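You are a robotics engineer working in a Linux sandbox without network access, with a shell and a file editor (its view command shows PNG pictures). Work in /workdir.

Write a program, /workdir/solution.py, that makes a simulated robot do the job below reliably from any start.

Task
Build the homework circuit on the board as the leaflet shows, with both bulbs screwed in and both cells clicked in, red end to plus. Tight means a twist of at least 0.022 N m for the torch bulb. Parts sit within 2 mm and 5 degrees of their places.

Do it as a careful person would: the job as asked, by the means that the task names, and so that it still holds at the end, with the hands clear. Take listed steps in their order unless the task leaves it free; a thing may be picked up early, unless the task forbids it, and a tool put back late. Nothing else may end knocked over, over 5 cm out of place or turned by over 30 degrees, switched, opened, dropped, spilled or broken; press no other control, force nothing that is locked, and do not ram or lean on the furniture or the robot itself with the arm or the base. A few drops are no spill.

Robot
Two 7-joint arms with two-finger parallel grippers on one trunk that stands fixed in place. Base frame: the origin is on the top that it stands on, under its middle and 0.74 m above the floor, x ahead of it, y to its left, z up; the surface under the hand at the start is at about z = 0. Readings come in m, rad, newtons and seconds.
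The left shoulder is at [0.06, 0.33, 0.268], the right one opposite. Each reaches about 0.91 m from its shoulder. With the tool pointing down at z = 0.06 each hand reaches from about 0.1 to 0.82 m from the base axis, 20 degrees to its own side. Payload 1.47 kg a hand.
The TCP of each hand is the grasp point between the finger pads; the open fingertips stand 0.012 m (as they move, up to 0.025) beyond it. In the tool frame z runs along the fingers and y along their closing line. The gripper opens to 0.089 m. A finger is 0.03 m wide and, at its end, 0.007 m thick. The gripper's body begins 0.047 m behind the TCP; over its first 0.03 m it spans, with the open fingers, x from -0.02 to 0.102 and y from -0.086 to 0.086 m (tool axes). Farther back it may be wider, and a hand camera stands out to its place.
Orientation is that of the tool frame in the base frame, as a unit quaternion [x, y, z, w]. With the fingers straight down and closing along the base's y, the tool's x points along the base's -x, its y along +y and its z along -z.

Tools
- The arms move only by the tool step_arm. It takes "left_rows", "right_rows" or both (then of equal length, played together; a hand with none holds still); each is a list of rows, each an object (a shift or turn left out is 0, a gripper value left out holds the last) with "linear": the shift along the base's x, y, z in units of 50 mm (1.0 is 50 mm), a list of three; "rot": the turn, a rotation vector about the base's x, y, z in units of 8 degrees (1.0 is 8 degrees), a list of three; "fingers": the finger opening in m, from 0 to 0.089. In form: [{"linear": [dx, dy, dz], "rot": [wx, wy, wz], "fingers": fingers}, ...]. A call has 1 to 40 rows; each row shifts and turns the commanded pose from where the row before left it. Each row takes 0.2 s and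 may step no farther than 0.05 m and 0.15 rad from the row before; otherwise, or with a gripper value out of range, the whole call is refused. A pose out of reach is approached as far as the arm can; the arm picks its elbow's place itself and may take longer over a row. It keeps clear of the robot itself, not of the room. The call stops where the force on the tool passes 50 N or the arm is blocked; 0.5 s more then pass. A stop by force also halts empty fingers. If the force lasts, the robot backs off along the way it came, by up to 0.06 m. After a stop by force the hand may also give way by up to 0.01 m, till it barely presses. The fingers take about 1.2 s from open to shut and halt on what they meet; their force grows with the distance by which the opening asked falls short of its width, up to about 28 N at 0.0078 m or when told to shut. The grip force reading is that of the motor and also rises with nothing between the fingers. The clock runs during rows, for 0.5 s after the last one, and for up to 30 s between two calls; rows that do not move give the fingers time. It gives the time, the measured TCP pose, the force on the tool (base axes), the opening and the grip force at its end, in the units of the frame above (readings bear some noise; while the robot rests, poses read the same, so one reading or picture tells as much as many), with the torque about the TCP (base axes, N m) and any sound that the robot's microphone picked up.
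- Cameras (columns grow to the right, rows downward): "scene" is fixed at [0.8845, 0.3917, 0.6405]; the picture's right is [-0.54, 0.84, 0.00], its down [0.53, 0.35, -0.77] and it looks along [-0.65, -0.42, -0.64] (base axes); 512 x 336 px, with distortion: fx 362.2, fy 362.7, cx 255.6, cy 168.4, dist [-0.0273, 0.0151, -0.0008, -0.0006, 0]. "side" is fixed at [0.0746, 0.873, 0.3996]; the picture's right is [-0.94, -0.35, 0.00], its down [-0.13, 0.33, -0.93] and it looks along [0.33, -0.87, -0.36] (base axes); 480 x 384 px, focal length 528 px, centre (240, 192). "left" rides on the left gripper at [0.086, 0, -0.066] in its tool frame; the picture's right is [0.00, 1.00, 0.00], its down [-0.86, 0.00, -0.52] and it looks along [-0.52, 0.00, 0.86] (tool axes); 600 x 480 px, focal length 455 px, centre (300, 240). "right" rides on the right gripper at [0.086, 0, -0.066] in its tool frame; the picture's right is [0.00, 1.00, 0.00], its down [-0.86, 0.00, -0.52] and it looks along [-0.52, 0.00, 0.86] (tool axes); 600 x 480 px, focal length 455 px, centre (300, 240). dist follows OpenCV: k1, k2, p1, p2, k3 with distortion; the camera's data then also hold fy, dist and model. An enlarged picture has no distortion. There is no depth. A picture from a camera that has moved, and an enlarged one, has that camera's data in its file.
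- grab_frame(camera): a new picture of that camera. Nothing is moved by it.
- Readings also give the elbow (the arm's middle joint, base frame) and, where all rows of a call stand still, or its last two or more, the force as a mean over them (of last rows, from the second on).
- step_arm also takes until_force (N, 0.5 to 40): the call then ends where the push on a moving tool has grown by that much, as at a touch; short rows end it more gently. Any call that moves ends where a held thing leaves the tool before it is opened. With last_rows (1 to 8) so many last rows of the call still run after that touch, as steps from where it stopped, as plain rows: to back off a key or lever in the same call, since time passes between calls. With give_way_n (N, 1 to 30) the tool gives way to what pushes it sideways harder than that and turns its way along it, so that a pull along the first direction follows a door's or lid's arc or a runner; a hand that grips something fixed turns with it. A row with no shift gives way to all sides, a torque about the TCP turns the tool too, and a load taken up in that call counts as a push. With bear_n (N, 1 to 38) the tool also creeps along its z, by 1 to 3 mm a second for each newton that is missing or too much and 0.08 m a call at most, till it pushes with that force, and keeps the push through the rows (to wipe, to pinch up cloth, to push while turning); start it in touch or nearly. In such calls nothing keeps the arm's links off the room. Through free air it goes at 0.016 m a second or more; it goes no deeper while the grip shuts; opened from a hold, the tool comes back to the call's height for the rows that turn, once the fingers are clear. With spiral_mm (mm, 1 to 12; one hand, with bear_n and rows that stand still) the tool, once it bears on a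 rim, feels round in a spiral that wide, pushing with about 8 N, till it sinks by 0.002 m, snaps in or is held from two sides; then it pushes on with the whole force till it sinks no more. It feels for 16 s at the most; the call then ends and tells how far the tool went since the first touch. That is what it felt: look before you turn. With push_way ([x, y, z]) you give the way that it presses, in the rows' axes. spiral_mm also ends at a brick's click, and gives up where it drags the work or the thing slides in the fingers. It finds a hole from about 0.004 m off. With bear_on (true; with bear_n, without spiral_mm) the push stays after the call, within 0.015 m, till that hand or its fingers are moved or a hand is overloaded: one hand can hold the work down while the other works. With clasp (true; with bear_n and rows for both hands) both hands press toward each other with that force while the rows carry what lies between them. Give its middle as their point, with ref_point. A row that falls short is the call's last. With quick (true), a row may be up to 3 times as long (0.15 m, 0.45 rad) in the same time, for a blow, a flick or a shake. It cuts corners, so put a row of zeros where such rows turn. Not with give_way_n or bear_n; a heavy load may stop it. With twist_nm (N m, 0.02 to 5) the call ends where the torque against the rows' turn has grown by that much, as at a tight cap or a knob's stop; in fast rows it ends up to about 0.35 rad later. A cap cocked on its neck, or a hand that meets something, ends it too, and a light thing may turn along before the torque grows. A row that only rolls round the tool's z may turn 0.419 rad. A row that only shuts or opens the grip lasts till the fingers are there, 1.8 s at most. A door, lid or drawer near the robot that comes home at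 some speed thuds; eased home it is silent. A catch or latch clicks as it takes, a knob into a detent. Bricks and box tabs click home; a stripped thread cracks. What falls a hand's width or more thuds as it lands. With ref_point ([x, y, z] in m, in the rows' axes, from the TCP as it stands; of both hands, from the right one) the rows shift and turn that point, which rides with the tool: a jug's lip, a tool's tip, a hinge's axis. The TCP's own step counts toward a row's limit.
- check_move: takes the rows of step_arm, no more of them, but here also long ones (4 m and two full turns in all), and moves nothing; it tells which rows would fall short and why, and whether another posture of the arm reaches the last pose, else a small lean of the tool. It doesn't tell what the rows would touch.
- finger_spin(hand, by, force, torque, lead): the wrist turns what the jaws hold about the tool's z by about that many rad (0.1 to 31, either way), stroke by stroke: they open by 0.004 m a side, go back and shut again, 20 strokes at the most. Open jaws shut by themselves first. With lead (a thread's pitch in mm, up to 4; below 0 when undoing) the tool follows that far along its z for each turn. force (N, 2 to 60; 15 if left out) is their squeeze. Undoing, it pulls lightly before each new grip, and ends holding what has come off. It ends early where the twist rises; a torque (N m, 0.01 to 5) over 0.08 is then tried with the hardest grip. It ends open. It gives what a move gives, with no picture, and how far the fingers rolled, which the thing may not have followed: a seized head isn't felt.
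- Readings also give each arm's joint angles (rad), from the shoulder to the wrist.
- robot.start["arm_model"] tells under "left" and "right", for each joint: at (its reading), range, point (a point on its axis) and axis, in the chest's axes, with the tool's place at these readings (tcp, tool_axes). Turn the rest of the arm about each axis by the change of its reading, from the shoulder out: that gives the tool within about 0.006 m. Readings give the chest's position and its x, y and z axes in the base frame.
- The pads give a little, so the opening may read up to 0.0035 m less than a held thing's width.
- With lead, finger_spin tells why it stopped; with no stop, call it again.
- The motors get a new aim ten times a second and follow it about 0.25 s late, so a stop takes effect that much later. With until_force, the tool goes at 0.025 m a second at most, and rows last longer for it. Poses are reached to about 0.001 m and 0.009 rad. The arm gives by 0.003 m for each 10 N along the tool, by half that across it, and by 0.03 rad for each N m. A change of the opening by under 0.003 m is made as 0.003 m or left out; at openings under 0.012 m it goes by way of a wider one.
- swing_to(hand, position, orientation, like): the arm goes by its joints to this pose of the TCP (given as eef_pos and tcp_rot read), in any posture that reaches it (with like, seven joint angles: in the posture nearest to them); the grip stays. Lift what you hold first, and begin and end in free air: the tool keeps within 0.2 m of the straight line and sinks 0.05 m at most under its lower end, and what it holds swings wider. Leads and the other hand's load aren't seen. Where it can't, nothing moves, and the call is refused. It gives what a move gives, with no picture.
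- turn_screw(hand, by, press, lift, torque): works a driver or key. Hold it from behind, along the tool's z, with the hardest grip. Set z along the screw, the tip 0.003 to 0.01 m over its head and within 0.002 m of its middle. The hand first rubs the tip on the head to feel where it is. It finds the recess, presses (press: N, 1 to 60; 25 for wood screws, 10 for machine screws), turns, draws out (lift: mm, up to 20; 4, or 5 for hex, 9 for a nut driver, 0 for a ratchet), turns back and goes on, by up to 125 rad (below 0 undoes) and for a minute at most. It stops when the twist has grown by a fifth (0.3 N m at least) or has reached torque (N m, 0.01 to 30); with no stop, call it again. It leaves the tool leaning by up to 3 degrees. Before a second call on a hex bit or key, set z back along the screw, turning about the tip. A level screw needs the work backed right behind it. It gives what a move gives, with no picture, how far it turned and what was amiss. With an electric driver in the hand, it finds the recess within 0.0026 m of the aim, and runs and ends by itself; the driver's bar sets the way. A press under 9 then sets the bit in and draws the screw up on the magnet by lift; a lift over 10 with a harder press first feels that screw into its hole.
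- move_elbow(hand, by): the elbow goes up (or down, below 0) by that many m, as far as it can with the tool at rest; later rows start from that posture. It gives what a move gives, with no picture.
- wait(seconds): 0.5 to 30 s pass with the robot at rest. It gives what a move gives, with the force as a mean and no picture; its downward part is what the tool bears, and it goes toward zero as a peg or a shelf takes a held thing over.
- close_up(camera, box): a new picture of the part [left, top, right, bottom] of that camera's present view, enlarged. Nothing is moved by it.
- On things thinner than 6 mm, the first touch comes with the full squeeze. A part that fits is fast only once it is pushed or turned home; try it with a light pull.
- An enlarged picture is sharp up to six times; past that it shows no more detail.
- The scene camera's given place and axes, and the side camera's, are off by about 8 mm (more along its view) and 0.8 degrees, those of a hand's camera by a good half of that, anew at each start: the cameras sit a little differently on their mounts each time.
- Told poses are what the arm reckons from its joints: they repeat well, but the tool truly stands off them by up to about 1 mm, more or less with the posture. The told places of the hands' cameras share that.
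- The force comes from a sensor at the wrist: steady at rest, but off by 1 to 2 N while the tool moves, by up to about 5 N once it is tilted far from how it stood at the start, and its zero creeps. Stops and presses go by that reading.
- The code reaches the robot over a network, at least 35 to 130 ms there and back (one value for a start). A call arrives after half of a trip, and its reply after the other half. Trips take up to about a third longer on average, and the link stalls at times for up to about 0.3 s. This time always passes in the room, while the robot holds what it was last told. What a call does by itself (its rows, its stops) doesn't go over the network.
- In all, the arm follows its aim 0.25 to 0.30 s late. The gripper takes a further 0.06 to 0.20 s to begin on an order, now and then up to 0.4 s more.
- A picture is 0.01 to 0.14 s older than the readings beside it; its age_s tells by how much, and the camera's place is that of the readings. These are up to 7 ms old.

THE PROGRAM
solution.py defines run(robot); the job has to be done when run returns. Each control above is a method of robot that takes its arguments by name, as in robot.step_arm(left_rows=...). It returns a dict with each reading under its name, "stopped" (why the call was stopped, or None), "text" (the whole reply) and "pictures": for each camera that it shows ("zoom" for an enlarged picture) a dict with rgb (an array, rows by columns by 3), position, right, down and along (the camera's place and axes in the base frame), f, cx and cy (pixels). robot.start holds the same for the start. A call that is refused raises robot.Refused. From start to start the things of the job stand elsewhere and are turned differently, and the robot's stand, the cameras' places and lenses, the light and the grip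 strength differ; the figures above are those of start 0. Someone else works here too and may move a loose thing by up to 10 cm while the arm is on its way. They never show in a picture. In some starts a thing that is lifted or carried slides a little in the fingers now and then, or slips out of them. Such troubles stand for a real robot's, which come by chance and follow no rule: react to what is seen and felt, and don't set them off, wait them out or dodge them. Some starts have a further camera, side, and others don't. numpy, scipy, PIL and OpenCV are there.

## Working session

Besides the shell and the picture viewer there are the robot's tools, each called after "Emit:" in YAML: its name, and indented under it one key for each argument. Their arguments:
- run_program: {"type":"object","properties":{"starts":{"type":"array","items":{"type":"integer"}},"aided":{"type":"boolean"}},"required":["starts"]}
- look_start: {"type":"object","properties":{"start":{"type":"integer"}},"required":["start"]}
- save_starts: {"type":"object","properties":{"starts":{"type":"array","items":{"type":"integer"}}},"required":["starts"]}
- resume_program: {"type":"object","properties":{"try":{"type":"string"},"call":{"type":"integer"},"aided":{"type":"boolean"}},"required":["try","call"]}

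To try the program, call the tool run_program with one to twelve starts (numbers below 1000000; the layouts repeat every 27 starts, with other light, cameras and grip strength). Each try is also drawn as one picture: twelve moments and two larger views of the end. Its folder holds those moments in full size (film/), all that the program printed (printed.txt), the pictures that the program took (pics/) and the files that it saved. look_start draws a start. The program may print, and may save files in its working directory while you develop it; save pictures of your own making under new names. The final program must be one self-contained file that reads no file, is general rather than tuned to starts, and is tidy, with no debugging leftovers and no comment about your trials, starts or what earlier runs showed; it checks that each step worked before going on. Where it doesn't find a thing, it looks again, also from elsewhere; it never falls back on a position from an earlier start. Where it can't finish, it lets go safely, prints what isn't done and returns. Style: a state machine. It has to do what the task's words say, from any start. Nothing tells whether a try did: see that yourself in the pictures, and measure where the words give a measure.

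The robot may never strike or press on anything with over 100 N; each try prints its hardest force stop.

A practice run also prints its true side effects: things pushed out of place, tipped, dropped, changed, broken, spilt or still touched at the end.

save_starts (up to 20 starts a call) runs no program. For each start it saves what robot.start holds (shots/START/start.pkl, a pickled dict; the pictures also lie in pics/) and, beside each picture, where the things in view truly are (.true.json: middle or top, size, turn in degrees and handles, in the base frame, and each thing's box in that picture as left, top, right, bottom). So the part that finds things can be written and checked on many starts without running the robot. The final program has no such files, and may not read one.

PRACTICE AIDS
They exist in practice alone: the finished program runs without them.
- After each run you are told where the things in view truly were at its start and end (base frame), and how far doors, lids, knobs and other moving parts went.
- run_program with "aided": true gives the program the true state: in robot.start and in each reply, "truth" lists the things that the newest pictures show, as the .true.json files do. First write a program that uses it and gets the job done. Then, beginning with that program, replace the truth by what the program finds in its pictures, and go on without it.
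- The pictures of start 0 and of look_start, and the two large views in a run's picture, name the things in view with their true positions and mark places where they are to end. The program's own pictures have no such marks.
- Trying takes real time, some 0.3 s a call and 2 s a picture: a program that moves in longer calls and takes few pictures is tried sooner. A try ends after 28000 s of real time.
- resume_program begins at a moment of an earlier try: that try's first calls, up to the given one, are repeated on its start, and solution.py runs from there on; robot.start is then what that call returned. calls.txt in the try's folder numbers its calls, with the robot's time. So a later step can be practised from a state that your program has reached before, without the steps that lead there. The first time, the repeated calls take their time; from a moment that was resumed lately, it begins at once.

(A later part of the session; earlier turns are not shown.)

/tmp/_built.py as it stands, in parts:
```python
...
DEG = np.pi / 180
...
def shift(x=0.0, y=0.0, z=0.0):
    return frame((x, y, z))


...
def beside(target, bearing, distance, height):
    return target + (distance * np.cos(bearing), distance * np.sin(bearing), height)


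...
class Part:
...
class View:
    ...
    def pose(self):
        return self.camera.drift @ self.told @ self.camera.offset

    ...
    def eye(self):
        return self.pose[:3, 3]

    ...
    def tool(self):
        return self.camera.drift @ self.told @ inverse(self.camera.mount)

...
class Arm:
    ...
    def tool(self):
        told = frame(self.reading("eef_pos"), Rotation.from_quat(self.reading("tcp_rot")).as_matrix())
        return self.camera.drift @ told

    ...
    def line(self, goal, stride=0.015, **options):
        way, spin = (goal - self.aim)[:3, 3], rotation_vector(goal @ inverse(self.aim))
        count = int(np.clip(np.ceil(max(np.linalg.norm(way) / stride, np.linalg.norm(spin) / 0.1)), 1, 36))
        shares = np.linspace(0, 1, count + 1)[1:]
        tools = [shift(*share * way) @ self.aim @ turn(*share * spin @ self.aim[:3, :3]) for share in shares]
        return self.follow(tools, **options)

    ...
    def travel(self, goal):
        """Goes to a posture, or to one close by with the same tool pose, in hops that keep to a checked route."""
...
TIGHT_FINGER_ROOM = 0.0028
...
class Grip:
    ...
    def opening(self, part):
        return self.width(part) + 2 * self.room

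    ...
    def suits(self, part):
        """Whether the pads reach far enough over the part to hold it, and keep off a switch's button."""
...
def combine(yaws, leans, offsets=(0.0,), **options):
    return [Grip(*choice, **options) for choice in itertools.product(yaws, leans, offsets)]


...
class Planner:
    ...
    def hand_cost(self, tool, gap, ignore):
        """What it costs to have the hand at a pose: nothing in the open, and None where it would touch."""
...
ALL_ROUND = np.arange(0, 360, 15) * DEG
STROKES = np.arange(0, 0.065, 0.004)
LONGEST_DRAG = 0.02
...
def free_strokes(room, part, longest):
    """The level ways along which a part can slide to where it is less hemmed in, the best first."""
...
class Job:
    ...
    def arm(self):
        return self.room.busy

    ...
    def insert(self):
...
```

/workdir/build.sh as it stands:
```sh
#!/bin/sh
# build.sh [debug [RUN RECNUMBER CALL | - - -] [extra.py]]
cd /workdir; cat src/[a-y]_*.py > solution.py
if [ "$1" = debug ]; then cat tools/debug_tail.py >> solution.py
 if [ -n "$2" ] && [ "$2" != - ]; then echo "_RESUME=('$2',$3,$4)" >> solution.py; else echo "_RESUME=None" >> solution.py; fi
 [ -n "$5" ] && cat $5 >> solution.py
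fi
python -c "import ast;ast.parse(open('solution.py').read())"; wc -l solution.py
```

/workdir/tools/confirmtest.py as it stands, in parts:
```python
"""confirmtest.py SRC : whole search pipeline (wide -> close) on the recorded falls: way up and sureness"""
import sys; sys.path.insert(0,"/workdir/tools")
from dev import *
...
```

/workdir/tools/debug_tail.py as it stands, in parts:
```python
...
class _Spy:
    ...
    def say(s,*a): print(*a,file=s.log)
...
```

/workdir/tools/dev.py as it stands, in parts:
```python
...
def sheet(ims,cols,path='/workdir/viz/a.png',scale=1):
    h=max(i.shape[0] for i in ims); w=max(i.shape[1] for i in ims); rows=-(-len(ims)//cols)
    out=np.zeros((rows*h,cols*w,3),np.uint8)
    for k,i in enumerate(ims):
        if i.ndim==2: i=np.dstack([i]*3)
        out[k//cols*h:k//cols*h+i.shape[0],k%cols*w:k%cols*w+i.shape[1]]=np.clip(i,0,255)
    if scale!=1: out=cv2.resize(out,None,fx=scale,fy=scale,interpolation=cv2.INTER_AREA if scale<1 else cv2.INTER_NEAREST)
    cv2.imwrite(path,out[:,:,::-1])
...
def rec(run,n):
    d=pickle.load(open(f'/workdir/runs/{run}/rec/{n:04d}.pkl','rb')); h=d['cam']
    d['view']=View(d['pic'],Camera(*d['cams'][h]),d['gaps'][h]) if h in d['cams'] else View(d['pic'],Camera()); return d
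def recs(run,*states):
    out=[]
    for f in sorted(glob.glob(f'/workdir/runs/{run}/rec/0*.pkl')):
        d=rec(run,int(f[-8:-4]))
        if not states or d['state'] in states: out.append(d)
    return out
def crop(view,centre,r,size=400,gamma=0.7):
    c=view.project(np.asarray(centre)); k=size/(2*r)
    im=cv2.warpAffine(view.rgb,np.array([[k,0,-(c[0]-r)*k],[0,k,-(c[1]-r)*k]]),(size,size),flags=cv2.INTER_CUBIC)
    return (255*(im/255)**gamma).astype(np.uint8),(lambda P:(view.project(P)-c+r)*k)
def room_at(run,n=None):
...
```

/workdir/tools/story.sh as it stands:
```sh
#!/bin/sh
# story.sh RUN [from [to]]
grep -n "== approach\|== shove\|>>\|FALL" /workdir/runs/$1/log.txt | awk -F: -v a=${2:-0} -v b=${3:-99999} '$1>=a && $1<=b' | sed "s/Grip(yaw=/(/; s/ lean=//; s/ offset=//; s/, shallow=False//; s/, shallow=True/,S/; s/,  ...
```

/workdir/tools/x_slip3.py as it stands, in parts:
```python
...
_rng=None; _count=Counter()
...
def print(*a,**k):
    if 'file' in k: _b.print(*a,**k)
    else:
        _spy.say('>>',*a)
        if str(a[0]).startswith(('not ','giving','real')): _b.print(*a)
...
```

```bash
cd /workdir && cat tools/debug_tail.py | sed -n 1,200p; cat tools/x_slip3.py; grep -n "" runs/043_start422031/calls.txt | sed -n 745,790p | cut -c1-120
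```

```text
# ---- DEBUG ----
import zlib as _z, pickle as _pk, time as _tm, os as _os
_KIND={'blue link':'link','red switch block':'switch','green resistor block':'resistor','yellow bulb holder':'holder','red-tipped cell':'cell','torch bulb':'bulb'}
class _Spy:
    def __init__(s,robot):
        s.r=robot; s.start=robot.start; s.Refused=robot.Refused; s.n=0; s.job=None; s.state=''; s.log=open('log.txt','w',buffering=1); s.t0=_tm.time(); s.truth=None; s.pics=0
        _os.makedirs('rec',exist_ok=True); _pk.dump(dict(robot.start),open('rec/start.pkl','wb'))
    def say(s,*a): print(*a,file=s.log)
    def __getattr__(s,name):
        def f(**k):
            s.n+=1
            try: r=getattr(s.r,name)(**k)
            except s.Refused as e:
                s.say(s.n,name,'REFUSED',e,{a:np.round(b,3).tolist() for a,b in k.items() if a in('position','like')},'from',s.job.arm.posture.tolist(),'self',_selfroom(s.job.arm,k['like']) if 'like' in k else '')
                s.n-=1; raise
            j=s.job
            if name=='check_move': s.say(s.n,name,r['text'][:20],r['text'][-150:]); return r
            if name in('grab_frame','close_up'):
                s.truth=r.get('truth'); s.pics+=1
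                m=j.move
                _pk.dump(dict(n=s.n,state=s.state,cam=k['camera'],pic=list(r['pictures'].values())[0],truth=s.truth,hold=j.hold,board=j.room.board,
                    cams={a.hand:(a.camera.offset,a.camera.gains,a.camera.mount.copy(),a.camera.drift) for a in j.arms},gaps={a.hand:a.gap for a in j.arms},tools={a.hand:a.tool for a in j.arms},aims={a.hand:a.aim for a in j.arms},postures={a.hand:a.posture for a in j.arms},
                    parts=[(p.kind,p.pose) for p in j.room.parts],part=m and (m.part.kind,m.part.pose),goal=getattr(m,'goal',None),grip=tuple(vars(m.grip).values()) if hasattr(m,'grip') else None),open('rec/%04d.pkl'%s.n,'wb'))
                s.say(s.n,name,k['camera'])
            else:
                h=k.get('hand') or ('left' if 'left_rows' in k else 'right')
                o={a:b for a,b in k.items() if a not in('hand','position','orientation','like','left_rows','right_rows')}
                heard=[l for l in r['text'].split('\n') if l.startswith('heard') or 'since the first' in l or 'rolled' in l or 'strokes' in l]
                if name=='swing_to':
                    sr=_selfroom(j.arm,k['like']); dq=abs(r[h+'_joint angles']-np.array(k['like'])).max()
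                    if min(sr)<0.018 or dq>0.1: s.say(s.n,'swing',h[0],np.round(k['position'],3),'self',sr,'dq %.2f'%dq)
                if name not in('swing_to','wait') or r['stopped'] or heard:
                    s.say(s.n,name,h[0],len(k.get(h+'_rows',())),o or '',np.round(r[h+'_eef_pos'],4).tolist(),'F',np.round(r[h+'_contact_force'],1).tolist(),'gap',r[h+'_finger_gap'],r[h+'_gripper_force'],r['stopped'] or '',*heard)
            return r
        return f
def _selfroom(arm,q):
    c,r=arm.chain.balls(np.array([q]),hand_balls(arm.gap)); c=c[0]
    d=np.linalg.norm(c[LOWER_ARM,None]-c[UPPER_ARM],axis=-1)-r[LOWER_ARM,None]-r[UPPER_ARM]
    return [round(float(x),3) for x in (arm.room.fixed_clearance(c[8:],r[8:]).min(),d.min())]
def print(*a,**k):
    import builtins
    if 'file' not in k: _spy.say('>>',*a)
    builtins.print(*a,**k)
def _true(kind,near):
    t=_spy.truth
    c=[x for x in (t or []) if _KIND.get(x['name'])==kind]
    return min(c,key=lambda x:np.linalg.norm(np.array(x['centre'])-near),default=None)
def _wrap_state(name):
    g=getattr(Job,name)
    def f(self):
        _spy.state=name; m=self.move
        _spy.say('==',name,'t=%.0f'%(_tm.time()-_spy.t0),*([m.part.kind,m.arm.hand,m.grip,'slot' if m.slot else 'TABLE','cost %.1f'%m.cost,np.round(m.part.pose[:3,3],3),'->',np.round(m.goal[:3,3],3)] if name=='approach' else [m.part.kind,m.arm.hand,'DRAG' if m.presses else 'PUSH',np.round(m.part.pose[:3,3],3),np.round(m.stroke,3),'tool',np.round(m.start.tool[:3,3],3),np.round(m.start.tool[:3,2],2)] if name=='shove' else []))
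        if name=='choose' and not _os.path.exists('rec/room.pkl'): _dump_room(self)
        return g(self)
    f.__name__=name; setattr(Job,name,f)
for _n in 'get_bearings survey choose shove approach search grasp carry lay_down align insert check screw recover finish inspect put_aside press make_room let_down'.split():
    if hasattr(Job,_n): _wrap_state(_n)
_fp=fit_part
def fit_part(kind,views,pose,*a,**k):
    fit=_fp(kind,views,pose,*a,**k)
    if _spy.state not in('survey','search','inspect'):
        d=inverse(pose)@fit.pose; t=_true(kind,fit.pose[:3,3])
        _spy.say('   part',kind,'hits %d/%d sure %.2f'%(fit.hits()[0],fit.edges[0].sought,sureness(kind,fit,*a[2:3])[0]),'moved',np.round(d[:3,3]*1000,1),np.round(rotation_vector(d)/DEG,1),*(['err',np.round((fit.pose[:3,3]-t['centre']+(0,0,{'switch':.0055,'resistor':.0033,'holder':.005}.get(kind,0)))*1000,1),'yaw %.1f/%s'%(heading(fit.pose)/DEG,t['yaw'])] if t else []))
    return fit
_fb=fit_board
def fit_board(view,pose,*a,**k):
    fit=_fb(view,pose,*a,**k); d=inverse(pose)@fit.pose
    if _spy.state not in('inspect',): _spy.say('   board share %.2f n %d'%(fit.share,fit.edges[0].sought),'moved',np.round(d[:3,3]*1000,1),np.round(rotation_vector(d)/DEG,2))
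    return fit
_cal=calibrate
def calibrate(fits):
    b=_cal(fits); _spy.say('   calibrated',np.round(b[:3,3],4),round(heading(b)/DEG,2),[(np.round(a.camera.offset[:3,3]*1000,1),np.round(rotation_vector(a.camera.offset)/DEG,2),np.round(a.camera.drift[:2,3]*1000,1)) for a in _spy.job.arms],np.round([np.median(abs(f.edges[0].misses(b))) for f in fits],1)); return b
def _dump_room(job): _pk.dump(dict(heights=job.room.heights,to_wood=job.room.to_wood,votes=_z.compress(_pk.dumps((job.room.free,job.room.blocked,job.room.lighter)),1),origin=job.room.origin,board=job.room.board,parts=[(p.kind,p.pose) for p in job.room.parts],rests=[a.rest for a in job.arms]),open('rec/room.pkl','wb'))
_hi=Scout.height_in
def _height_in(self,slot,views):
    h=_hi(self,slot,views); _spy.say('   height',slot.kind,h and round(h*1000,1)); return h
Scout.height_in=_height_in
def run(robot):
    global _spy
    _spy=_Spy(robot)
    if _RESUME:
        base='/workdir/runs/%s/rec/'%_RESUME[0]; ld=lambda f:_pk.load(open(base+f,'rb')); _spy.start=ld('start.pkl'); _pk.dump(_spy.start,open('rec/start.pkl','wb'))
    job=_spy.job=Job(_spy)
    if _RESUME:
        r=ld('room.pkl'); d=ld('%04d.pkl'%_RESUME[1]); room=job.room; room.expect(r['board']); room.heights=r['heights']; room.to_wood=r['to_wood']; room.measure()
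        if 'votes' in r: room.free,room.blocked,room.lighter=_pk.loads(_z.decompress(r['votes']))
        room.origin=r['origin']
        room.parts=[Part(*p) for p in d['parts']]; job.surveyed=True; _spy.n=_RESUME[2]
        for a,q in zip(job.arms,r['rests']):
            a.rest=q; a.reply=robot.start if a.hand+'_eef_pos' in robot.start else robot.wait(seconds=0.5); a.aim=a.tool; a.camera=Camera(*d["cams"][a.hand],readings=20*(len(d["cams"][a.hand])>2)); a.allow_for_drift()
            if abs(a.posture-q).max()>0.1: room.busy=a
        for sl in job.slots:
            for p in room.parts:
                if p.kind==sl.kind and np.linalg.norm(p.pose[:3,3]-(room.board@sl.pose)[:3,3])<0.006: sl.part=p; sl.done=True
        job.get_bearings=_START(job) if '_START' in globals() else job.choose
    try: job.run()
    finally:
        _dump_room(job)
    print('real %.0f s, %d calls, %d pictures'%(_tm.time()-_spy.t0,_spy.n,_spy.pics))
# practice scenario: let parts fall while they are carried, and recover for real
_rng=None; _count=Counter()
def _carry(self,_old=Job.carry):
    global _rng
    _rng=_rng or np.random.default_rng(int(self.room.board[0,3]*1e7)%100000)
    kind=self.move.part.kind; arm=self.arm
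    if self.misses==0 and self.setbacks<3 and sum(_count.values())<6 and _count[self.slot]==0 and _rng.random()<{'link':0.3}.get(kind,0.5):
        _count[self.slot]+=1
        nodes=arm.route(self.move.place.hover); s=min(_rng.uniform(0.3,1.15),1)*(len(nodes)-1); i=min(int(s),len(nodes)-2)
        arm.travel(nodes[i]+(nodes[i+1]-nodes[i])*(s-i))
        _spy.say('FALL',kind,np.round((arm.tool@self.hold)[:3,3],3))
        arm.set_fingers(arm.gap+0.012); arm.set_fingers(0.006)
        raise Trouble('forced fall')
    return _old(self)
_carry.__name__='carry'; Job.carry=_carry
import builtins as _b
def print(*a,**k):
    if 'file' in k: _b.print(*a,**k)
    else:
        _spy.say('>>',*a)
        if str(a[0]).startswith(('not ','giving','real')): _b.print(*a)
def _choose(self,_old=Job.choose):
    return self.finish if _tm.time()-_spy.t0>6000 else _old(self)
_choose.__name__='choose'; Job.choose=_choose
745:745 1118.2 s step_arm
746:746 1119.2 s wait
747:747 1119.3 s grab_frame
748:748 1121.3 s step_arm
749:749 1122.9 s swing_to
750:750 1124.3 s swing_to
751:751 1125.8 s swing_to
752:752 1127.0 s step_arm
753:753 1128.0 s step_arm
754:754 1129.4 s step_arm
755:755 1130.4 s step_arm
756:756 1131.9 s swing_to
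757:757 1133.4 s swing_to
758:758 1135.4 s step_arm
759:759 1136.4 s step_arm
760:760 1137.5 s wait
761:761 1137.5 s grab_frame
762:762 1140.0 s swing_to
763:763 1141.0 s wait
764:764 1141.1 s grab_frame
765:765 1144.0 s swing_to
766:766 1146.9 s swing_to
767:767 1147.9 s wait
768:768 1148.0 s grab_frame
769:769 1150.8 s swing_to
770:770 1153.4 s swing_to
771:771 1154.5 s wait
772:772 1154.5 s grab_frame
773:773 1157.7 s swing_to
774:774 1160.9 s swing_to
775:775 1161.9 s wait
776:776 1162.0 s grab_frame
777:777 1164.7 s swing_to
778:778 1165.7 s wait
779:779 1165.7 s grab_frame
780:780 1197.8 s step_arm
781:781 1198.8 s step_arm
782:782 1200.2 s swing_to
783:783 1201.7 s swing_to
784:784 1205.1 s step_arm
785:785 1206.6 s step_arm
786:786 1208.8 s step_arm
787:787 1210.8 s step_arm
788:788 1212.8 s swing_to
789:789 1214.8 s swing_to
790:790 1216.8 s step_arm
```

```bash
cd /workdir && for r in runs/0{34,37,38,41,42,29,25}_*; do [ -f $r/log.txt ] || continue; n=$(grep -n "slipped out" $r/log.txt | cut -d: -f1); for k in $n; do echo "-- $r"; head -$k $r/log.txt | grep "== approach" | tail -1 | sed -e 's/Grip([^)]*)//' | cut -c1-130; head -$k $r/log.txt | grep ">>" | tail -2 | head -1; tail -n +$k $r/log.txt | grep "== approach\|== shove" | head -1 | sed -e 's/Grip([^)]*)//' | cut -c1-130; done; done
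```

```text
-- runs/034_start136
== approach t=138 switch left  slot cost 3.2 [0.185 0.448 0.008] -> [0.385 0.35  0.02 ]
>> carry: the left arm did not get to where it was sent: stopped (left hand): the held thing left the tool; the commanded pose is now the measured one
== approach t=221 switch left  TABLE cost 4.9 [0.318 0.385 0.02 ] -> [0.324 0.247 0.011]
-- runs/034_start142
== approach t=183 switch right  slot cost 0.5 [0.155 0.014 0.008] -> [ 0.385 -0.05   0.02 ]
>> carry: the right arm did not get to where it was sent: stopped (right hand): the held thing left the tool; the commanded pose is now the measured one
== approach t=353 switch left  TABLE cost 2.9 [ 0.377 -0.109  0.021] -> [ 0.453 -0.136  0.011]
-- runs/034_start143
== approach t=378 link right  slot cost 0.3 [0.392 0.273 0.008] -> [0.351 0.175 0.02 ]
>> carry: the right arm did not get to where it was sent: stopped (right hand): the held thing left the tool; the commanded pose is now the measured one
== approach t=458 link right  slot cost 0.5 [0.163 0.009 0.008] -> [0.351 0.175 0.02 ]
-- runs/037_start157
== approach t=601 link right  slot cost 1.0 [0.468 0.251 0.008] -> [ 0.315 -0.05   0.02 ]
>> carry: the right arm did not get to where it was sent: stopped (right hand): the held thing left the tool; the commanded pose is now the measured one
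== approach t=670 link left  slot cost 1.3 [0.331 0.339 0.008] -> [ 0.315 -0.05   0.02 ]
-- runs/037_start158
== approach t=456 link left  slot cost 0.4 [0.563 0.223 0.008] -> [ 0.315 -0.01   0.02 ]
>> carry: the left arm did not get to where it was sent: stopped (left hand): the held thing left the tool; the commanded pose is now the measured one
== approach t=526 link right  slot cost 0.6 [0.493 0.186 0.008] -> [ 0.315 -0.01   0.02 ]
-- runs/037_start160
== approach t=504 link right  slot cost 0.5 [0.167 0.076 0.008] -> [ 0.315 -0.01   0.02 ]
>> carry: the right arm did not get to where it was sent: stopped (right hand): the held thing left the tool; the commanded pose is now the measured one
== approach t=578 link left  TABLE cost 1.3 [0.252 0.038 0.02 ] -> [ 0.16  -0.06   0.008]
-- runs/037_start162
== approach t=275 resistor left  slot cost 0.5 [0.441 0.35  0.008] -> [ 0.28  -0.014  0.02 ]
>> align: the resistor did not get above its place: stopped in row 9 (left hand): the held thing left the tool; the commanded pose is now the measured one
== approach t=336 holder left  slot cost 0.8 [ 0.444 -0.12   0.008] -> [0.315 0.02  0.02 ]
-- runs/038_start174
== approach t=309 resistor left  slot cost 0.8 [0.369 0.331 0.008] -> [ 0.23  -0.015  0.02 ]
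>> carry: the left arm did not get to where it was sent: stopped (left hand): the held thing left the tool; the commanded pose is now the measured one
== approach t=383 resistor left  slot cost 0.7 [0.395 0.285 0.008] -> [ 0.23  -0.015  0.02 ]
-- runs/041_start129635
== approach t=243 resistor left  slot cost 0.6 [0.458 0.292 0.008] -> [0.28  0.034 0.02 ]
>> carry: the left arm did not get to where it was sent: stopped (left hand): the held thing left the tool; the commanded pose is now the measured one
== approach t=309 resistor right  TABLE cost 1.8 [0.348 0.1   0.02 ] -> [0.46  0.089 0.008]
-- runs/041_start129635
== approach t=513 link right  slot cost 0.3 [0.391 0.272 0.008] -> [0.35  0.174 0.02 ]
>> carry: the right arm did not get to where it was sent: stopped (right hand): the held thing left the tool; the commanded pose is now the measured one
== approach t=579 link right  slot cost 0.3 [0.353 0.261 0.008] -> [0.35  0.174 0.02 ]
-- runs/041_start56791
== approach t=459 link left  slot cost 0.6 [0.474 0.236 0.008] -> [0.315 0.14  0.02 ]
>> carry: the left arm did not get to where it was sent: stopped (left hand): the held thing left the tool; the commanded pose is now the measured one
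== approach t=512 link left  slot cost 0.6 [ 0.168 -0.047  0.008] -> [0.315 0.14  0.02 ]
-- runs/041_start56791
== approach t=653 link right  TABLE cost 3.7 [0.482 0.089 0.008] -> [0.456 0.144 0.012]
>> carry: the right arm did not get to where it was sent: stopped (right hand): the held thing left the tool; the commanded pose is now the measured one
== approach t=761 link left  slot cost 0.4 [0.448 0.106 0.008] -> [ 0.35  -0.034  0.02 ]
-- runs/041_start725627
== approach t=874 holder left  slot cost 0.5 [ 0.26  -0.16   0.008] -> [0.245 0.02  0.02 ]
>> grasp: the holder did not come up with the hand: stopped in row 7 (left hand): the held thing left the tool; the commanded pose is now the measured one
== approach t=1044 switch right  slot cost 2.0 [ 0.507 -0.292  0.008] -> [ 0.385 -0.05   0.02 ]
-- runs/042_start452860
== approach t=251 resistor left  slot cost 0.5 [0.441 0.237 0.008] -> [ 0.28  -0.016  0.02 ]
>> carry: the left arm did not get to where it was sent: stopped (left hand): the held thing left the tool; the commanded pose is now the measured one
== approach t=319 resistor right  TABLE cost 2.5 [0.416 0.167 0.012] -> [0.373 0.231 0.012]
```

```bash
cd /workdir && python - <<'E'
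s=open('tools/x_slip3.py').read()
a=s.index("    if self.misses==0"); b=s.index("        _spy.say('FALL'")
s=s[:a]+'''    if self.move.slot and self.misses==0 and self.setbacks<3 and sum(_count.values())<6 and _count[self.slot]==0 and _rng.random()<{'link':0.55,'bulb':0.3,'cell':0.4}.get(kind,0.55):
        _count[self.slot]+=1
        arm.travel(self.move.place.hover)
        arm.line(shift(*_rng.normal(0,0.007,2),-_rng.uniform(0,0.025))@arm.aim,stride=0.01)
'''+s[b:]
open('tools/x_slip4.py','w').write(s)
E
./build.sh debug - - - tools/x_slip4.py
```

```text
2544 solution.py
```

Emit:
run_program:
  starts: [422031,282234,983722,235418,572838,346795,209339,359433]
  aided: true

```text
start 422031: the program ran to its end; ended at 2272 s after 1400 calls; force stops 0; side effects: none; picture: runs/044_start422031/film.png
truly, at the start (base frame, m): blue link middle [0.396, 0.606, 0.008], turned -44.0 degrees; blue link middle [0.145, 0.546, 0.008], turned 79.0 degrees; blue link middle [0.144, 0.677, 0.008], turned 172.0 degrees; blue link middle [0.201, 0.602, 0.008], turned 47.0 degrees; blue link middle [0.146, 0.428, 0.008], turned -150.0 degrees; red switch block middle [0.251, 0.148, 0.014], turned 89.0 degrees; green resistor block middle [0.262, 0.67, 0.011], turned -23.0 degrees; yellow bulb holder middle [0.218, 0.014, 0.013], turned 155.0 degrees; yellow bulb holder middle [0.311, 0.103, 0.013], turned 45.0 degrees; torch bulb middle [0.434, 0.365, 0.007], turned -76.0 degrees; red-tipped cell middle [0.376, 0.105, 0.007], turned 162.0 degrees; torch bulb middle [0.118, 0.162, 0.007], turned 103.0 degrees; red-tipped cell middle [0.174, 0.274, 0.007], turned -115.0 degrees; orange seal ring middle [0.228, 0.82, 0.004], turned -90.0 degrees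; steel barrel middle [0.245, 0.915, 0.045], turned -90.0 degrees; rubber buffer middle [0.3, 0.825, 0.007], turned -90.0 degrees
truly, at the end (base frame, m): blue link middle [0.315, 0.35, 0.02], turned -90.0 degrees; blue link middle [0.35, 0.315, 0.02], turned 0.0 degrees; blue link middle [0.35, 0.525, 0.02], turned 180.0 degrees; blue link middle [0.315, 0.49, 0.02], turned -90.0 degrees; blue link middle [0.28, 0.455, 0.02], turned -179.0 degrees; red switch block middle [0.385, 0.35, 0.026], turned -90.0 degrees; green resistor block middle [0.28, 0.385, 0.023], turned 1.0 degrees; yellow bulb holder middle [0.245, 0.42, 0.025], turned -89.0 degrees; yellow bulb holder middle [0.315, 0.42, 0.025], turned -89.0 degrees; torch bulb middle [0.245, 0.42, 0.043], turned 110.0 degrees; red-tipped cell middle [0.385, 0.49, 0.023], turned -91.0 degrees; torch bulb middle [0.315, 0.42, 0.043], turned -92.0 degrees; red-tipped cell middle [0.385, 0.42, 0.023], turned -90.0 degrees; orange seal ring middle [0.228, 0.82, 0.004], turned -90.0 degrees; steel barrel middle [0.245, 0.915, 0.045], turned -90.0 degrees; rubber buffer middle [0.3, 0.825, 0.007], turned -90.0 degrees
real 2269 s, 1400 calls, 233 pictures

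start 282234: the program ran to its end; ended at 1802 s after 1065 calls; force stops 0; side effects: none; picture: runs/044_start282234/film.png
truly, at the start (base frame, m): blue link middle [0.558, 0.244, 0.008], turned 107.0 degrees; blue link middle [0.403, 0.165, 0.008], turned 102.0 degrees; blue link middle [0.148, -0.04, 0.008], turned 106.0 degrees; blue link middle [0.21, 0.173, 0.008], turned 61.0 degrees; blue link middle [0.16, -0.12, 0.008], turned 179.0 degrees; red switch block middle [0.129, -0.188, 0.014], turned 71.0 degrees; green resistor block middle [0.204, 0.097, 0.011], turned 151.0 degrees; yellow bulb holder middle [0.51, -0.35, 0.013], turned 21.0 degrees; yellow bulb holder middle [0.289, -0.457, 0.013], turned -129.0 degrees; torch bulb middle [0.434, -0.216, 0.007], turned -164.0 degrees; red-tipped cell middle [0.221, -0.389, 0.007], turned 48.0 degrees; torch bulb middle [0.195, -0.215, 0.007], turned 110.0 degrees; red-tipped cell middle [0.335, -0.298, 0.009], turned 162.0 degrees; wooden push knob middle [0.365, 0.325, 0.017], turned -90.0 degrees; rubber buffer middle [0.3, 0.325, 0.007], turned -90.0 degrees; white piston middle [0.34, 0.415, 0.066], turned -90.0 degrees
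truly, at the end (base frame, m): blue link middle [0.315, -0.15, 0.02], turned -91.0 degrees; blue link middle [0.28, -0.045, 0.02], turned 0.0 degrees; blue link middle [0.35, 0.025, 0.02], turned 0.0 degrees; blue link middle [0.315, -0.01, 0.02], turned -90.0 degrees; blue link middle [0.35, -0.185, 0.02], turned 0.0 degrees; red switch block middle [0.385, -0.151, 0.026], turned -90.0 degrees; green resistor block middle [0.28, -0.115, 0.023], turned 180.0 degrees; yellow bulb holder middle [0.315, -0.08, 0.025], turned 89.0 degrees; yellow bulb holder middle [0.245, -0.08, 0.025], turned -91.0 degrees; torch bulb middle [0.245, -0.08, 0.043], turned 86.0 degrees; red-tipped cell middle [0.385, -0.01, 0.023], turned -90.0 degrees; torch bulb middle [0.315, -0.08, 0.043], turned 164.0 degrees; red-tipped cell middle [0.385, -0.08, 0.023], turned -90.0 degrees
real 1779 s, 1064 calls, 171 pictures

start 983722: the program ran to its end; ended at 1388 s after 899 calls; force stops 0; side effects: none; picture: runs/044_start983722/film.png
truly, at the start (base frame, m): blue link middle [0.195, 0.096, 0.008], turned 9.0 degrees; blue link middle [0.389, 0.133, 0.008], turned 19.0 degrees; blue link middle [0.362, 0.257, 0.008], turned 63.0 degrees; blue link middle [0.283, 0.237, 0.008], turned -106.0 degrees; blue link middle [0.169, -0.027, 0.008], turned 69.0 degrees; red switch block middle [0.175, -0.236, 0.014], turned -160.0 degrees; green resistor block middle [0.306, 0.112, 0.011], turned -47.0 degrees; yellow bulb holder middle [0.439, -0.369, 0.013], turned 170.0 degrees; yellow bulb holder middle [0.153, -0.145, 0.013], turned 7.0 degrees; torch bulb middle [0.311, -0.259, 0.007], turned -120.0 degrees; red-tipped cell middle [0.574, -0.36, 0.007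], turned 169.0 degrees; torch bulb middle [0.338, -0.35, 0.012], turned 79.0 degrees; red-tipped cell middle [0.239, -0.386, 0.007], turned 146.0 degrees; circuit leaflet middle [0.589, -0.074, 0.133], turned -81.0 degrees; bulb and cell rack middle [0.336, -0.347, 0.007], turned -83.0 degrees; wooden push knob middle [0.365, 0.325, 0.017], turned -90.0 degrees
truly, at the end (base frame, m): blue link middle [0.195, 0.096, 0.008], turned 9.0 degrees; blue link middle [0.389, 0.133, 0.008], turned 19.0 degrees; blue link middle [0.362, 0.257, 0.008], turned 63.0 degrees; blue link middle [0.283, 0.237, 0.008], turned -106.0 degrees; blue link middle [0.169, -0.027, 0.008], turned 69.0 degrees; red switch block middle [0.385, -0.151, 0.026], turned -90.0 degrees; green resistor block middle [0.28, -0.115, 0.023], turned 1.0 degrees; yellow bulb holder middle [0.285, -0.077, 0.021], turned 89.0 degrees; yellow bulb holder middle [0.315, -0.08, 0.025], turned -90.0 degrees; torch bulb middle [0.311, -0.259, 0.007], turned -120.0 degrees; red-tipped cell middle [0.574, -0.36, 0.007], turned 169.0 degrees; torch bulb middle [0.338, -0.35, 0.012], turned 79.0 degrees; red-tipped cell middle [0.239, -0.386, 0.007], turned 146.0 degrees; red crossbar middle [0.212, 0.77, 0.007], turned -90.0 degrees; pillar block middle [0.325, 0.722, 0.013], turned 0.0 degrees
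giving up after too many setbacks in a row
not done: the holder at (-0.070, 0.000) on the board
not done: the link at (0.035, 0.105) on the board
not done: the link at (0.000, 0.070) on the board
not done: the link at (-0.035, 0.035) on the board
not done: the link at (0.000, -0.070) on the board
not done: the link at (0.035, -0.105) on the board
not done: the cell at (0.070, 0.000) on the board
not done: the cell at (0.070, 0.070) on the board
not done: the bulb at (0.000, 0.000) on the board
not done: the bulb at (-0.070, 0.000) on the board
real 1292 s, 899 calls, 191 pictures

start 235418: the program ran to its end; ended at 2106 s after 1313 calls; force stops 0; side effects: none; picture: runs/044_start235418/film.png
truly, at the start (base frame, m): blue link middle [0.429, 0.035, 0.008], turned -91.0 degrees; blue link middle [0.1, -0.085, 0.008], turned 84.0 degrees; blue link middle [0.407, 0.222, 0.008], turned -90.0 degrees; blue link middle [0.137, 0.096, 0.008], turned -179.0 degrees; blue link middle [0.167, 0.036, 0.008], turned -18.0 degrees; red switch block middle [0.262, -0.437, 0.014], turned 143.0 degrees; green resistor block middle [0.195, 0.145, 0.011], turned -102.0 degrees; yellow bulb holder middle [0.211, -0.317, 0.013], turned -12.0 degrees; yellow bulb holder middle [0.103, -0.199, 0.013], turned -58.0 degrees; torch bulb middle [0.197, -0.171, 0.007], turned -18.0 degrees; red-tipped cell middle [0.491, -0.4, 0.007], turned -169.0 degrees; torch bulb middle [0.412, -0.397, 0.007], turned -63.0 degrees; red-tipped cell middle [0.152, -0.131, 0.007], turned -50.0 degrees; bulb and cell rack middle [0.395, -0.323, 0.007], turned -90.0 degrees; circuit leaflet middle [0.597, -0.023, 0.133], turned -82.0 degrees; wooden push knob middle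 [0.365, 0.325, 0.017], turned -90.0 degrees
truly, at the end (base frame, m): blue link middle [0.35, -0.185, 0.02], turned 0.0 degrees; blue link middle [0.315, -0.15, 0.02], turned 90.0 degrees; blue link middle [0.28, -0.045, 0.02], turned -180.0 degrees; blue link middle [0.35, 0.024, 0.02], turned 0.0 degrees; blue link middle [0.315, -0.01, 0.02], turned -90.0 degrees; red switch block middle [0.385, -0.15, 0.026], turned -90.0 degrees; green resistor block middle [0.28, -0.115, 0.023], turned 180.0 degrees; yellow bulb holder middle [0.315, -0.08, 0.025], turned 90.0 degrees; yellow bulb holder middle [0.245, -0.08, 0.025], turned 91.0 degrees; torch bulb middle [0.315, -0.08, 0.043], turned -10.0 degrees; red-tipped cell middle [0.385, -0.01, 0.023], turned -90.0 degrees; torch bulb middle [0.245, -0.08, 0.043], turned 118.0 degrees; red-tipped cell middle [0.385, -0.08, 0.023], turned -90.0 degrees
real 2083 s, 1312 calls, 212 pictures

start 572838: the program ran to its end; ended at 2480 s after 1415 calls; force stops 0; side effects: none; picture: runs/044_start572838/film.png
truly, at the start (base frame, m): blue link middle [0.339, 0.318, 0.008], turned -167.0 degrees; blue link middle [0.551, 0.264, 0.008], turned 153.0 degrees; blue link middle [0.173, 0.258, 0.008], turned 80.0 degrees; blue link middle [0.444, 0.374, 0.008], turned 167.0 degrees; blue link middle [0.128, 0.142, 0.008], turned 134.0 degrees; red switch block middle [0.148, 0.053, 0.014], turned 162.0 degrees; green resistor block middle [0.416, 0.189, 0.011], turned 155.0 degrees; yellow bulb holder middle [0.254, -0.167, 0.013], turned -9.0 degrees; yellow bulb holder middle [0.08, -0.145, 0.013], turned 123.0 degrees; torch bulb middle [0.556, -0.303, 0.007], turned 88.0 degrees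; red-tipped cell middle [0.171, -0.377, 0.007], turned 120.0 degrees; torch bulb middle [0.232, -0.25, 0.007], turned -110.0 degrees; red-tipped cell middle [0.159, -0.166, 0.007], turned 7.0 degrees; circuit leaflet middle [0.571, -0.035, 0.133], turned -91.0 degrees; wooden push knob middle [0.365, 0.425, 0.017], turned -90.0 degrees; rubber buffer middle [0.3, 0.425, 0.007], turned -90.0 degrees
truly, at the end (base frame, m): blue link middle [0.35, 0.125, 0.02], turned 180.0 degrees; blue link middle [0.28, 0.055, 0.02], turned 0.0 degrees; blue link middle [0.35, -0.085, 0.02], turned 180.0 degrees; blue link middle [0.315, 0.09, 0.02], turned 91.0 degrees; blue link middle [0.315, -0.05, 0.02], turned -89.0 degrees; red switch block middle [0.385, -0.051, 0.026], turned -90.0 degrees; green resistor block middle [0.28, -0.015, 0.023], turned 0.0 degrees; yellow bulb holder middle [0.315, 0.02, 0.025], turned -91.0 degrees; yellow bulb holder middle [0.245, 0.02, 0.025], turned -91.0 degrees; torch bulb middle [0.245, 0.02, 0.043], turned -72.0 degrees; red-tipped cell middle [0.385, 0.09, 0.023], turned -90.0 degrees; torch bulb middle [0.315, 0.02, 0.043], turned -151.0 degrees; red-tipped cell middle [0.385, 0.02, 0.023], turned -90.0 degrees; steel barrel middle [0.245, 0.515, 0.045], turned -90.0 degrees
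real 2575 s, 1415 calls, 215 pictures

start 346795: the program ran to its end; ended at 2000 s after 1224 calls; force stops 0; side effects: none; picture: runs/044_start346795/film.png
truly, at the start (base frame, m): blue link middle [0.352, 0.201, 0.008], turned 4.0 degrees; blue link middle [0.307, 0.301, 0.008], turned 142.0 degrees; blue link middle [0.118, 0.218, 0.008], turned -110.0 degrees; blue link middle [0.445, 0.346, 0.008], turned -95.0 degrees; blue link middle [0.169, 0.325, 0.008], turned -102.0 degrees; red switch block middle [0.156, 0.015, 0.014], turned -66.0 degrees; green resistor block middle [0.364, 0.272, 0.011], turned -87.0 degrees; yellow bulb holder middle [0.305, -0.303, 0.013], turned -91.0 degrees; yellow bulb holder middle [0.168, 0.111, 0.013], turned 123.0 degrees; torch bulb middle [0.576, -0.263, 0.007], turned 36.0 degrees; red-tipped cell middle [0.127, -0.189, 0.007], turned 81.0 degrees; torch bulb middle [0.492, -0.278, 0.007], turned -123.0 degrees; red-tipped cell middle [0.288, -0.202, 0.007], turned -122.0 degrees; wooden push knob middle [0.365, 0.425, 0.017], turned -90.0 degrees; rubber buffer middle [0.3, 0.425, 0.007], turned -90.0 degrees; circuit leaflet middle [0.588, 0.106, 0.133], turned -95.0 degrees
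truly, at the end (base frame, m): blue link middle [0.315, 0.09, 0.02], turned -89.0 degrees; blue link middle [0.35, 0.125, 0.02], turned -180.0 degrees; blue link middle [0.28, 0.055, 0.02], turned 180.0 degrees; blue link middle [0.35, -0.085, 0.02], turned 0.0 degrees; blue link middle [0.315, -0.05, 0.02], turned 90.0 degrees; red switch block middle [0.385, -0.051, 0.026], turned -90.0 degrees; green resistor block middle [0.28, -0.015, 0.023], turned 0.0 degrees; yellow bulb holder middle [0.315, 0.02, 0.025], turned 91.0 degrees; yellow bulb holder middle [0.245, 0.02, 0.025], turned 89.0 degrees; torch bulb middle [0.245, 0.02, 0.043], turned 71.0 degrees; red-tipped cell middle [0.385, 0.09, 0.023], turned -90.0 degrees; torch bulb middle [0.315, 0.02, 0.043], turned 33.0 degrees; red-tipped cell middle [0.385, 0.02, 0.023], turned -90.0 degrees; steel barrel middle [0.245, 0.515, 0.045], turned -90.0 degrees
real 1962 s, 1222 calls, 190 pictures

start 209339: the program ran to its end; ended at 2103 s after 1273 calls; force stops 0; side effects: none; picture: runs/044_start209339/film.png
truly, at the start (base frame, m): blue link middle [0.163, 0.008, 0.008], turned 42.0 degrees; blue link middle [0.391, 0.272, 0.008], turned 28.0 degrees; blue link middle [0.197, 0.336, 0.008], turned -145.0 degrees; blue link middle [0.22, 0.275, 0.008], turned -179.0 degrees; blue link middle [0.142, 0.151, 0.008], turned 23.0 degrees; red switch block middle [0.116, 0.068, 0.014], turned 3.0 degrees; green resistor block middle [0.458, 0.292, 0.011], turned 60.0 degrees; yellow bulb holder middle [0.125, -0.133, 0.013], turned -99.0 degrees; yellow bulb holder middle [0.222, -0.269, 0.013], turned 141.0 degrees; torch bulb middle [0.228, -0.188, 0.007], turned 164.0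 degrees; red-tipped cell middle [0.18, -0.077, 0.007], turned 147.0 degrees; torch bulb middle [0.486, -0.093, 0.007], turned -103.0 degrees; red-tipped cell middle [0.442, -0.033, 0.007], turned -117.0 degrees; wooden push knob middle [0.365, 0.475, 0.017], turned -90.0 degrees; bulb and cell rack middle [0.395, -0.173, 0.007], turned -90.0 degrees; circuit leaflet middle [0.616, 0.036, 0.133], turned -91.0 degrees
truly, at the end (base frame, m): blue link middle [0.35, 0.175, 0.02], turned 0.0 degrees; blue link middle [0.315, 0.0, 0.02], turned 90.0 degrees; blue link middle [0.28, 0.105, 0.02], turned 180.0 degrees; blue link middle [0.315, 0.14, 0.02], turned -90.0 degrees; blue link middle [0.35, -0.035, 0.02], turned 180.0 degrees; red switch block middle [0.385, -0.001, 0.026], turned 89.0 degrees; green resistor block middle [0.28, 0.035, 0.023], turned 179.0 degrees; yellow bulb holder middle [0.315, 0.07, 0.025], turned -90.0 degrees; yellow bulb holder middle [0.245, 0.07, 0.025], turned -89.0 degrees; torch bulb middle [0.315, 0.07, 0.043], turned 14.0 degrees; red-tipped cell middle [0.385, 0.14, 0.023], turned -90.0 degrees; torch bulb middle [0.245, 0.07, 0.043], turned -127.0 degrees; red-tipped cell middle [0.385, 0.07, 0.023], turned -90.0 degrees; steel barrel middle [0.245, 0.565, 0.045], turned -90.0 degrees; white piston middle [0.34, 0.565, 0.066], turned -90.0 degrees
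real 2063 s, 1271 calls, 197 pictures

start 359433: the program ran to its end; ended at 2264 s after 1404 calls; force stops 0; side effects: none; picture: runs/044_start359433/film.png
truly, at the start (base frame, m): blue link middle [0.107, 0.063, 0.008], turned 44.0 degrees; blue link middle [0.369, 0.275, 0.008], turned -152.0 degrees; blue link middle [0.072, 0.178, 0.008], turned -127.0 degrees; blue link middle [0.381, 0.215, 0.008], turned 169.0 degrees; blue link middle [0.16, 0.238, 0.008], turned 66.0 degrees; red switch block middle [0.246, -0.14, 0.014], turned -65.0 degrees; green resistor block middle [0.296, 0.331, 0.011], turned 8.0 degrees; yellow bulb holder middle [0.106, -0.244, 0.013], turned -3.0 degrees; yellow bulb holder middle [0.082, -0.055, 0.013], turned -177.0 degrees; torch bulb middle [0.186, -0.126, 0.007], turned -87.0 degrees; red-tipped cell middle [0.064, -0.196, 0.007], turned -140.0 degrees; torch bulb middle [0.564, -0.19, 0.007], turned -79.0 degrees; red-tipped cell middle [0.361, -0.078, 0.007], turned 25.0 degrees; circuit leaflet middle [0.557, 0.115, 0.133], turned -87.0 degrees; bulb and cell rack middle [0.363, -0.189, 0.007], turned -99.0 degrees; wooden push knob middle [0.315, 0.475, 0.017], turned -90.0 degrees
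truly, at the end (base frame, m): blue link middle [0.265, 0.14, 0.02], turned 90.0 degrees; blue link middle [0.3, -0.035, 0.02], turned 179.0 degrees; blue link middle [0.23, 0.105, 0.02], turned 180.0 degrees; blue link middle [0.3, 0.175, 0.02], turned 180.0 degrees; blue link middle [0.265, -0.001, 0.02], turned -90.0 degrees; red switch block middle [0.335, 0.0, 0.026], turned -90.0 degrees; green resistor block middle [0.23, 0.035, 0.023], turned 0.0 degrees; yellow bulb holder middle [0.195, 0.07, 0.025], turned -89.0 degrees; yellow bulb holder middle [0.265, 0.069, 0.025], turned 89.0 degrees; torch bulb middle [0.195, 0.07, 0.043], turned -95.0 degrees; red-tipped cell middle [0.335, 0.07, 0.023], turned -90.0 degrees; torch bulb middle [0.265, 0.069, 0.043], turned -168.0 degrees; red-tipped cell middle [0.335, 0.14, 0.023], turned -91.0 degrees; steel barrel middle [0.195, 0.565, 0.045], turned -90.0 degrees; white piston middle [0.29, 0.565, 0.066], turned -90.0 degrees
real 2266 s, 1404 calls, 221 pictures
```

```bash
cd /workdir; tools/story.sh 044_start983722 | cut -c1-150| tail -42; cat > /tmp/v1.py <<'E'
import sys; sys.path.insert(0,"/workdir/tools")
from dev import *
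run='044_start983722'
ns=[int(x[-8:-4]) for x in sorted(glob.glob(f'/workdir/runs/{run}/rec/0*.pkl'))]
ims=[];last=None
for n in ns[40:]:
    d=rec(run,n)
    tr=[(t['centre'],t['yaw']) for t in d['truth'] or [] if t['name']=='yellow bulb holder' and abs(t['centre'][0]-.275)<.03 and abs(t['centre'][1]+.08)<.04]
    if tr and tr!=last: print(n,d['state'],tr); last=tr; k=0
    if tr and d['view'].eye[2]<.3 and d['state']=='search' and k<2:
        k+=1; im,f=crop(d['view'],np.array([.28,-.08,.02]),110,300); cv2.putText(im,str(n),(2,14),0,.5,(255,255,0),1); ims.append(im)
sheet(ims[-8:],4)
E
python /tmp/v1.py
```

```text
53:switch l (180,-15,-0.006) slot cost 3.5 [ 0.176 -0.236 0.008] 
66:FALL switch [ 0.382 -0.138 0.076]
87:switch l (90,36,0.011,n) TABLE cost 3.4 [ 0.329 -0.127 0.021] 
122:switch l (180,0,0.0) slot cost 0.3 [ 0.45 -0.173 0.008] 
157:resistor r (0,0,0.0) slot cost 0.7 [0.306 0.113 0.008] 
172:FALL resistor [ 0.282 -0.11 0.074]
195:resistor l (270,-24,-0.007,n) TABLE cost 2.3 [ 0.281 -0.052 0.021] 
229:resistor l (0,0,0.0) slot cost 0.5 [0.3 0.09 0.008] 
265:holder l (180,-15,0.0) slot cost 1.4 [ 0.153 -0.144 0.008] 
300:holder r (180,0,0.0) slot cost 2.0 [ 0.439 -0.369 0.008] 
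314:FALL holder [ 0.255 -0.077 0.063]
336:== shove t=705 holder right PUSH [ 0.283 -0.075 0.021] [-0.007 -0.004 0. ] tool [ 0.299 -0.042 0.053] [-0.1 0.18 -0.98]
358:>> there is no way yet to fill the holder at (-0.070, 0.000) on the board
364:>> there is no way yet to fill the holder at (-0.070, 0.000) on the board
370:>> there is no way yet to fill the holder at (-0.070, 0.000) on the board
387:>> there is no way yet to fill the holder at (-0.070, 0.000) on the board
393:>> there is no way yet to fill the holder at (-0.070, 0.000) on the board
410:>> there is no way yet to fill the holder at (-0.070, 0.000) on the board
416:>> there is no way yet to fill the holder at (-0.070, 0.000) on the board
433:>> there is no way yet to fill the holder at (-0.070, 0.000) on the board
439:>> there is no way yet to fill the holder at (-0.070, 0.000) on the board
456:>> there is no way yet to fill the holder at (-0.070, 0.000) on the board
462:>> there is no way yet to fill the holder at (-0.070, 0.000) on the board
479:>> there is no way yet to fill the holder at (-0.070, 0.000) on the board
485:>> there is no way yet to fill the holder at (-0.070, 0.000) on the board
502:>> there is no way yet to fill the holder at (-0.070, 0.000) on the board
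508:>> there is no way yet to fill the holder at (-0.070, 0.000) on the board
525:>> there is no way yet to fill the holder at (-0.070, 0.000) on the board
531:>> there is no way yet to fill the holder at (-0.070, 0.000) on the board
547:>> giving up after too many setbacks in a row
559:>> real 1292 s, 899 calls, 191 pictures
472 search [([0.288, -0.076, 0.021], 84.0)]
504 search [([0.285, -0.077, 0.021], 89.0)]
```

View /workdir/viz/a.png

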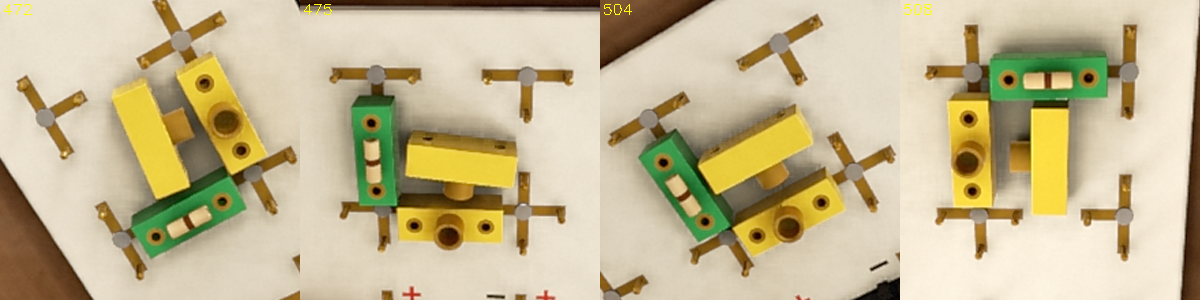

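```bash
cd /workdir && cat > /tmp/v2.py <<'E'
import sys; sys.path.insert(0,"/workdir/tools")
from dev import *
run='044_start983722'
ns=[int(x[-8:-4]) for x in sorted(glob.glob(f'/workdir/runs/{run}/rec/0*.pkl'))]
n=[n for n in ns if n>504 and rec(run,n)['state']=='make_room'][0]
room=room_at(run,n); pl=Planner(room)
part=[p for p in room.parts if p.kind=='holder' and abs(p.pose[0,3]-.28)<.015][0]
print(n,part.pose,part.tipped,part.raised)
print(free_strokes(room,part,STROKES[-1]),free_strokes(room,part,LONGEST_DRAG))
t=time.time()
for bearing in ALL_ROUND[::2]:
    row=[]
    for length in STROKES[1:6]:
        q=Part(part.kind,shift(*beside(np.zeros(3),bearing,length,0))@part.pose)
        G=[g for g in combine((0,90),(0,),(0,.007,-.007),room=TIGHT_FINGER_ROOM)+combine((0,90),(0,),(0,.007,-.007),room=TIGHT_FINGER_ROOM,shallow=True) if g.suits(q)]
        row.append(sum(pl.hand_cost(g.tool(q),g.opening(q),(part,)) is not None for g in G))
    print(round(bearing/DEG),row,len(G))
print(time.time()-t)
E
python /tmp/v2.py; cat tools/fallplan.py | head -40
```

```text
527 [[-0.009 -0.006  1.     0.28 ]
 [-1.    -0.008 -0.009 -0.077]
 [ 0.008 -1.    -0.006  0.021]
 [ 0.     0.     0.     1.   ]] True True
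[] []
0 [0, 0, 0, 0, 0] 12
30 [0, 0, 0, 2, 0] 12
60 [0, 3, 4, 4, 2] 12
90 [0, 6, 6, 6, 6] 12
120 [0, 4, 9, 10, 10] 12
150 [0, 3, 6, 11, 7] 12
180 [0, 6, 6, 3, 3] 12
210 [0, 3, 4, 4, 2] 12
240 [0, 0, 2, 2, 2] 12
270 [0, 0, 0, 0, 4] 12
300 [0, 0, 0, 0, 0] 12
330 [0, 0, 0, 0, 0] 12
0.6235134601593018
import sys; sys.path.insert(0,'/workdir/tools')
from dev import *
def show(m): return 'NONE' if m is None else '%s%s(%d,%d,%.0f%s) pick %.1f place %.1f lean %.0f'%('' if m.slot else 'T:',m.arm.hand[0],m.grip.yaw,m.grip.lean,m.grip.offset*1000,'s'*m.grip.shallow,m.pick.cost,m.place.cost,np.arccos(-m.place.tool[2,2])/DEG)
F=pickle.load(open('/workdir/viz/falls.pkl','rb'))
for name,o in F.items():
    if not o or (sys.argv[1:] and name not in sys.argv[1:] and name.split('.')[0] not in sys.argv[1:]): continue
    room=room_at(o[0],o[4]); room.parts=[Part(*k) for k in o[3]]; part=Part(o[1],o[2]); room.parts.append(part); P=Planner(room)
    slots=[s for s in circuit() if s.kind==part.kind and not any(np.linalg.norm(p.pose[:2,3]-(room.board@s.pose)[:2,3])<0.005 and p.kind==s.kind for p in room.parts)]
    out=[]
    for k in range(5):
        t=time.time(); i=[k for k,l in enumerate(LYINGS[part.kind]) if l is part.lying][0]; m=P.plan([part],slots[-1]); out.append('L%d %s [%.0fs]'%(i,show(m),time.time()-t))
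        if m is None or m.slot: break
        part.pose=m.goal; part.pose=part.flattened()
    print(name,part.kind,' | '.join(out),flush=True)
```

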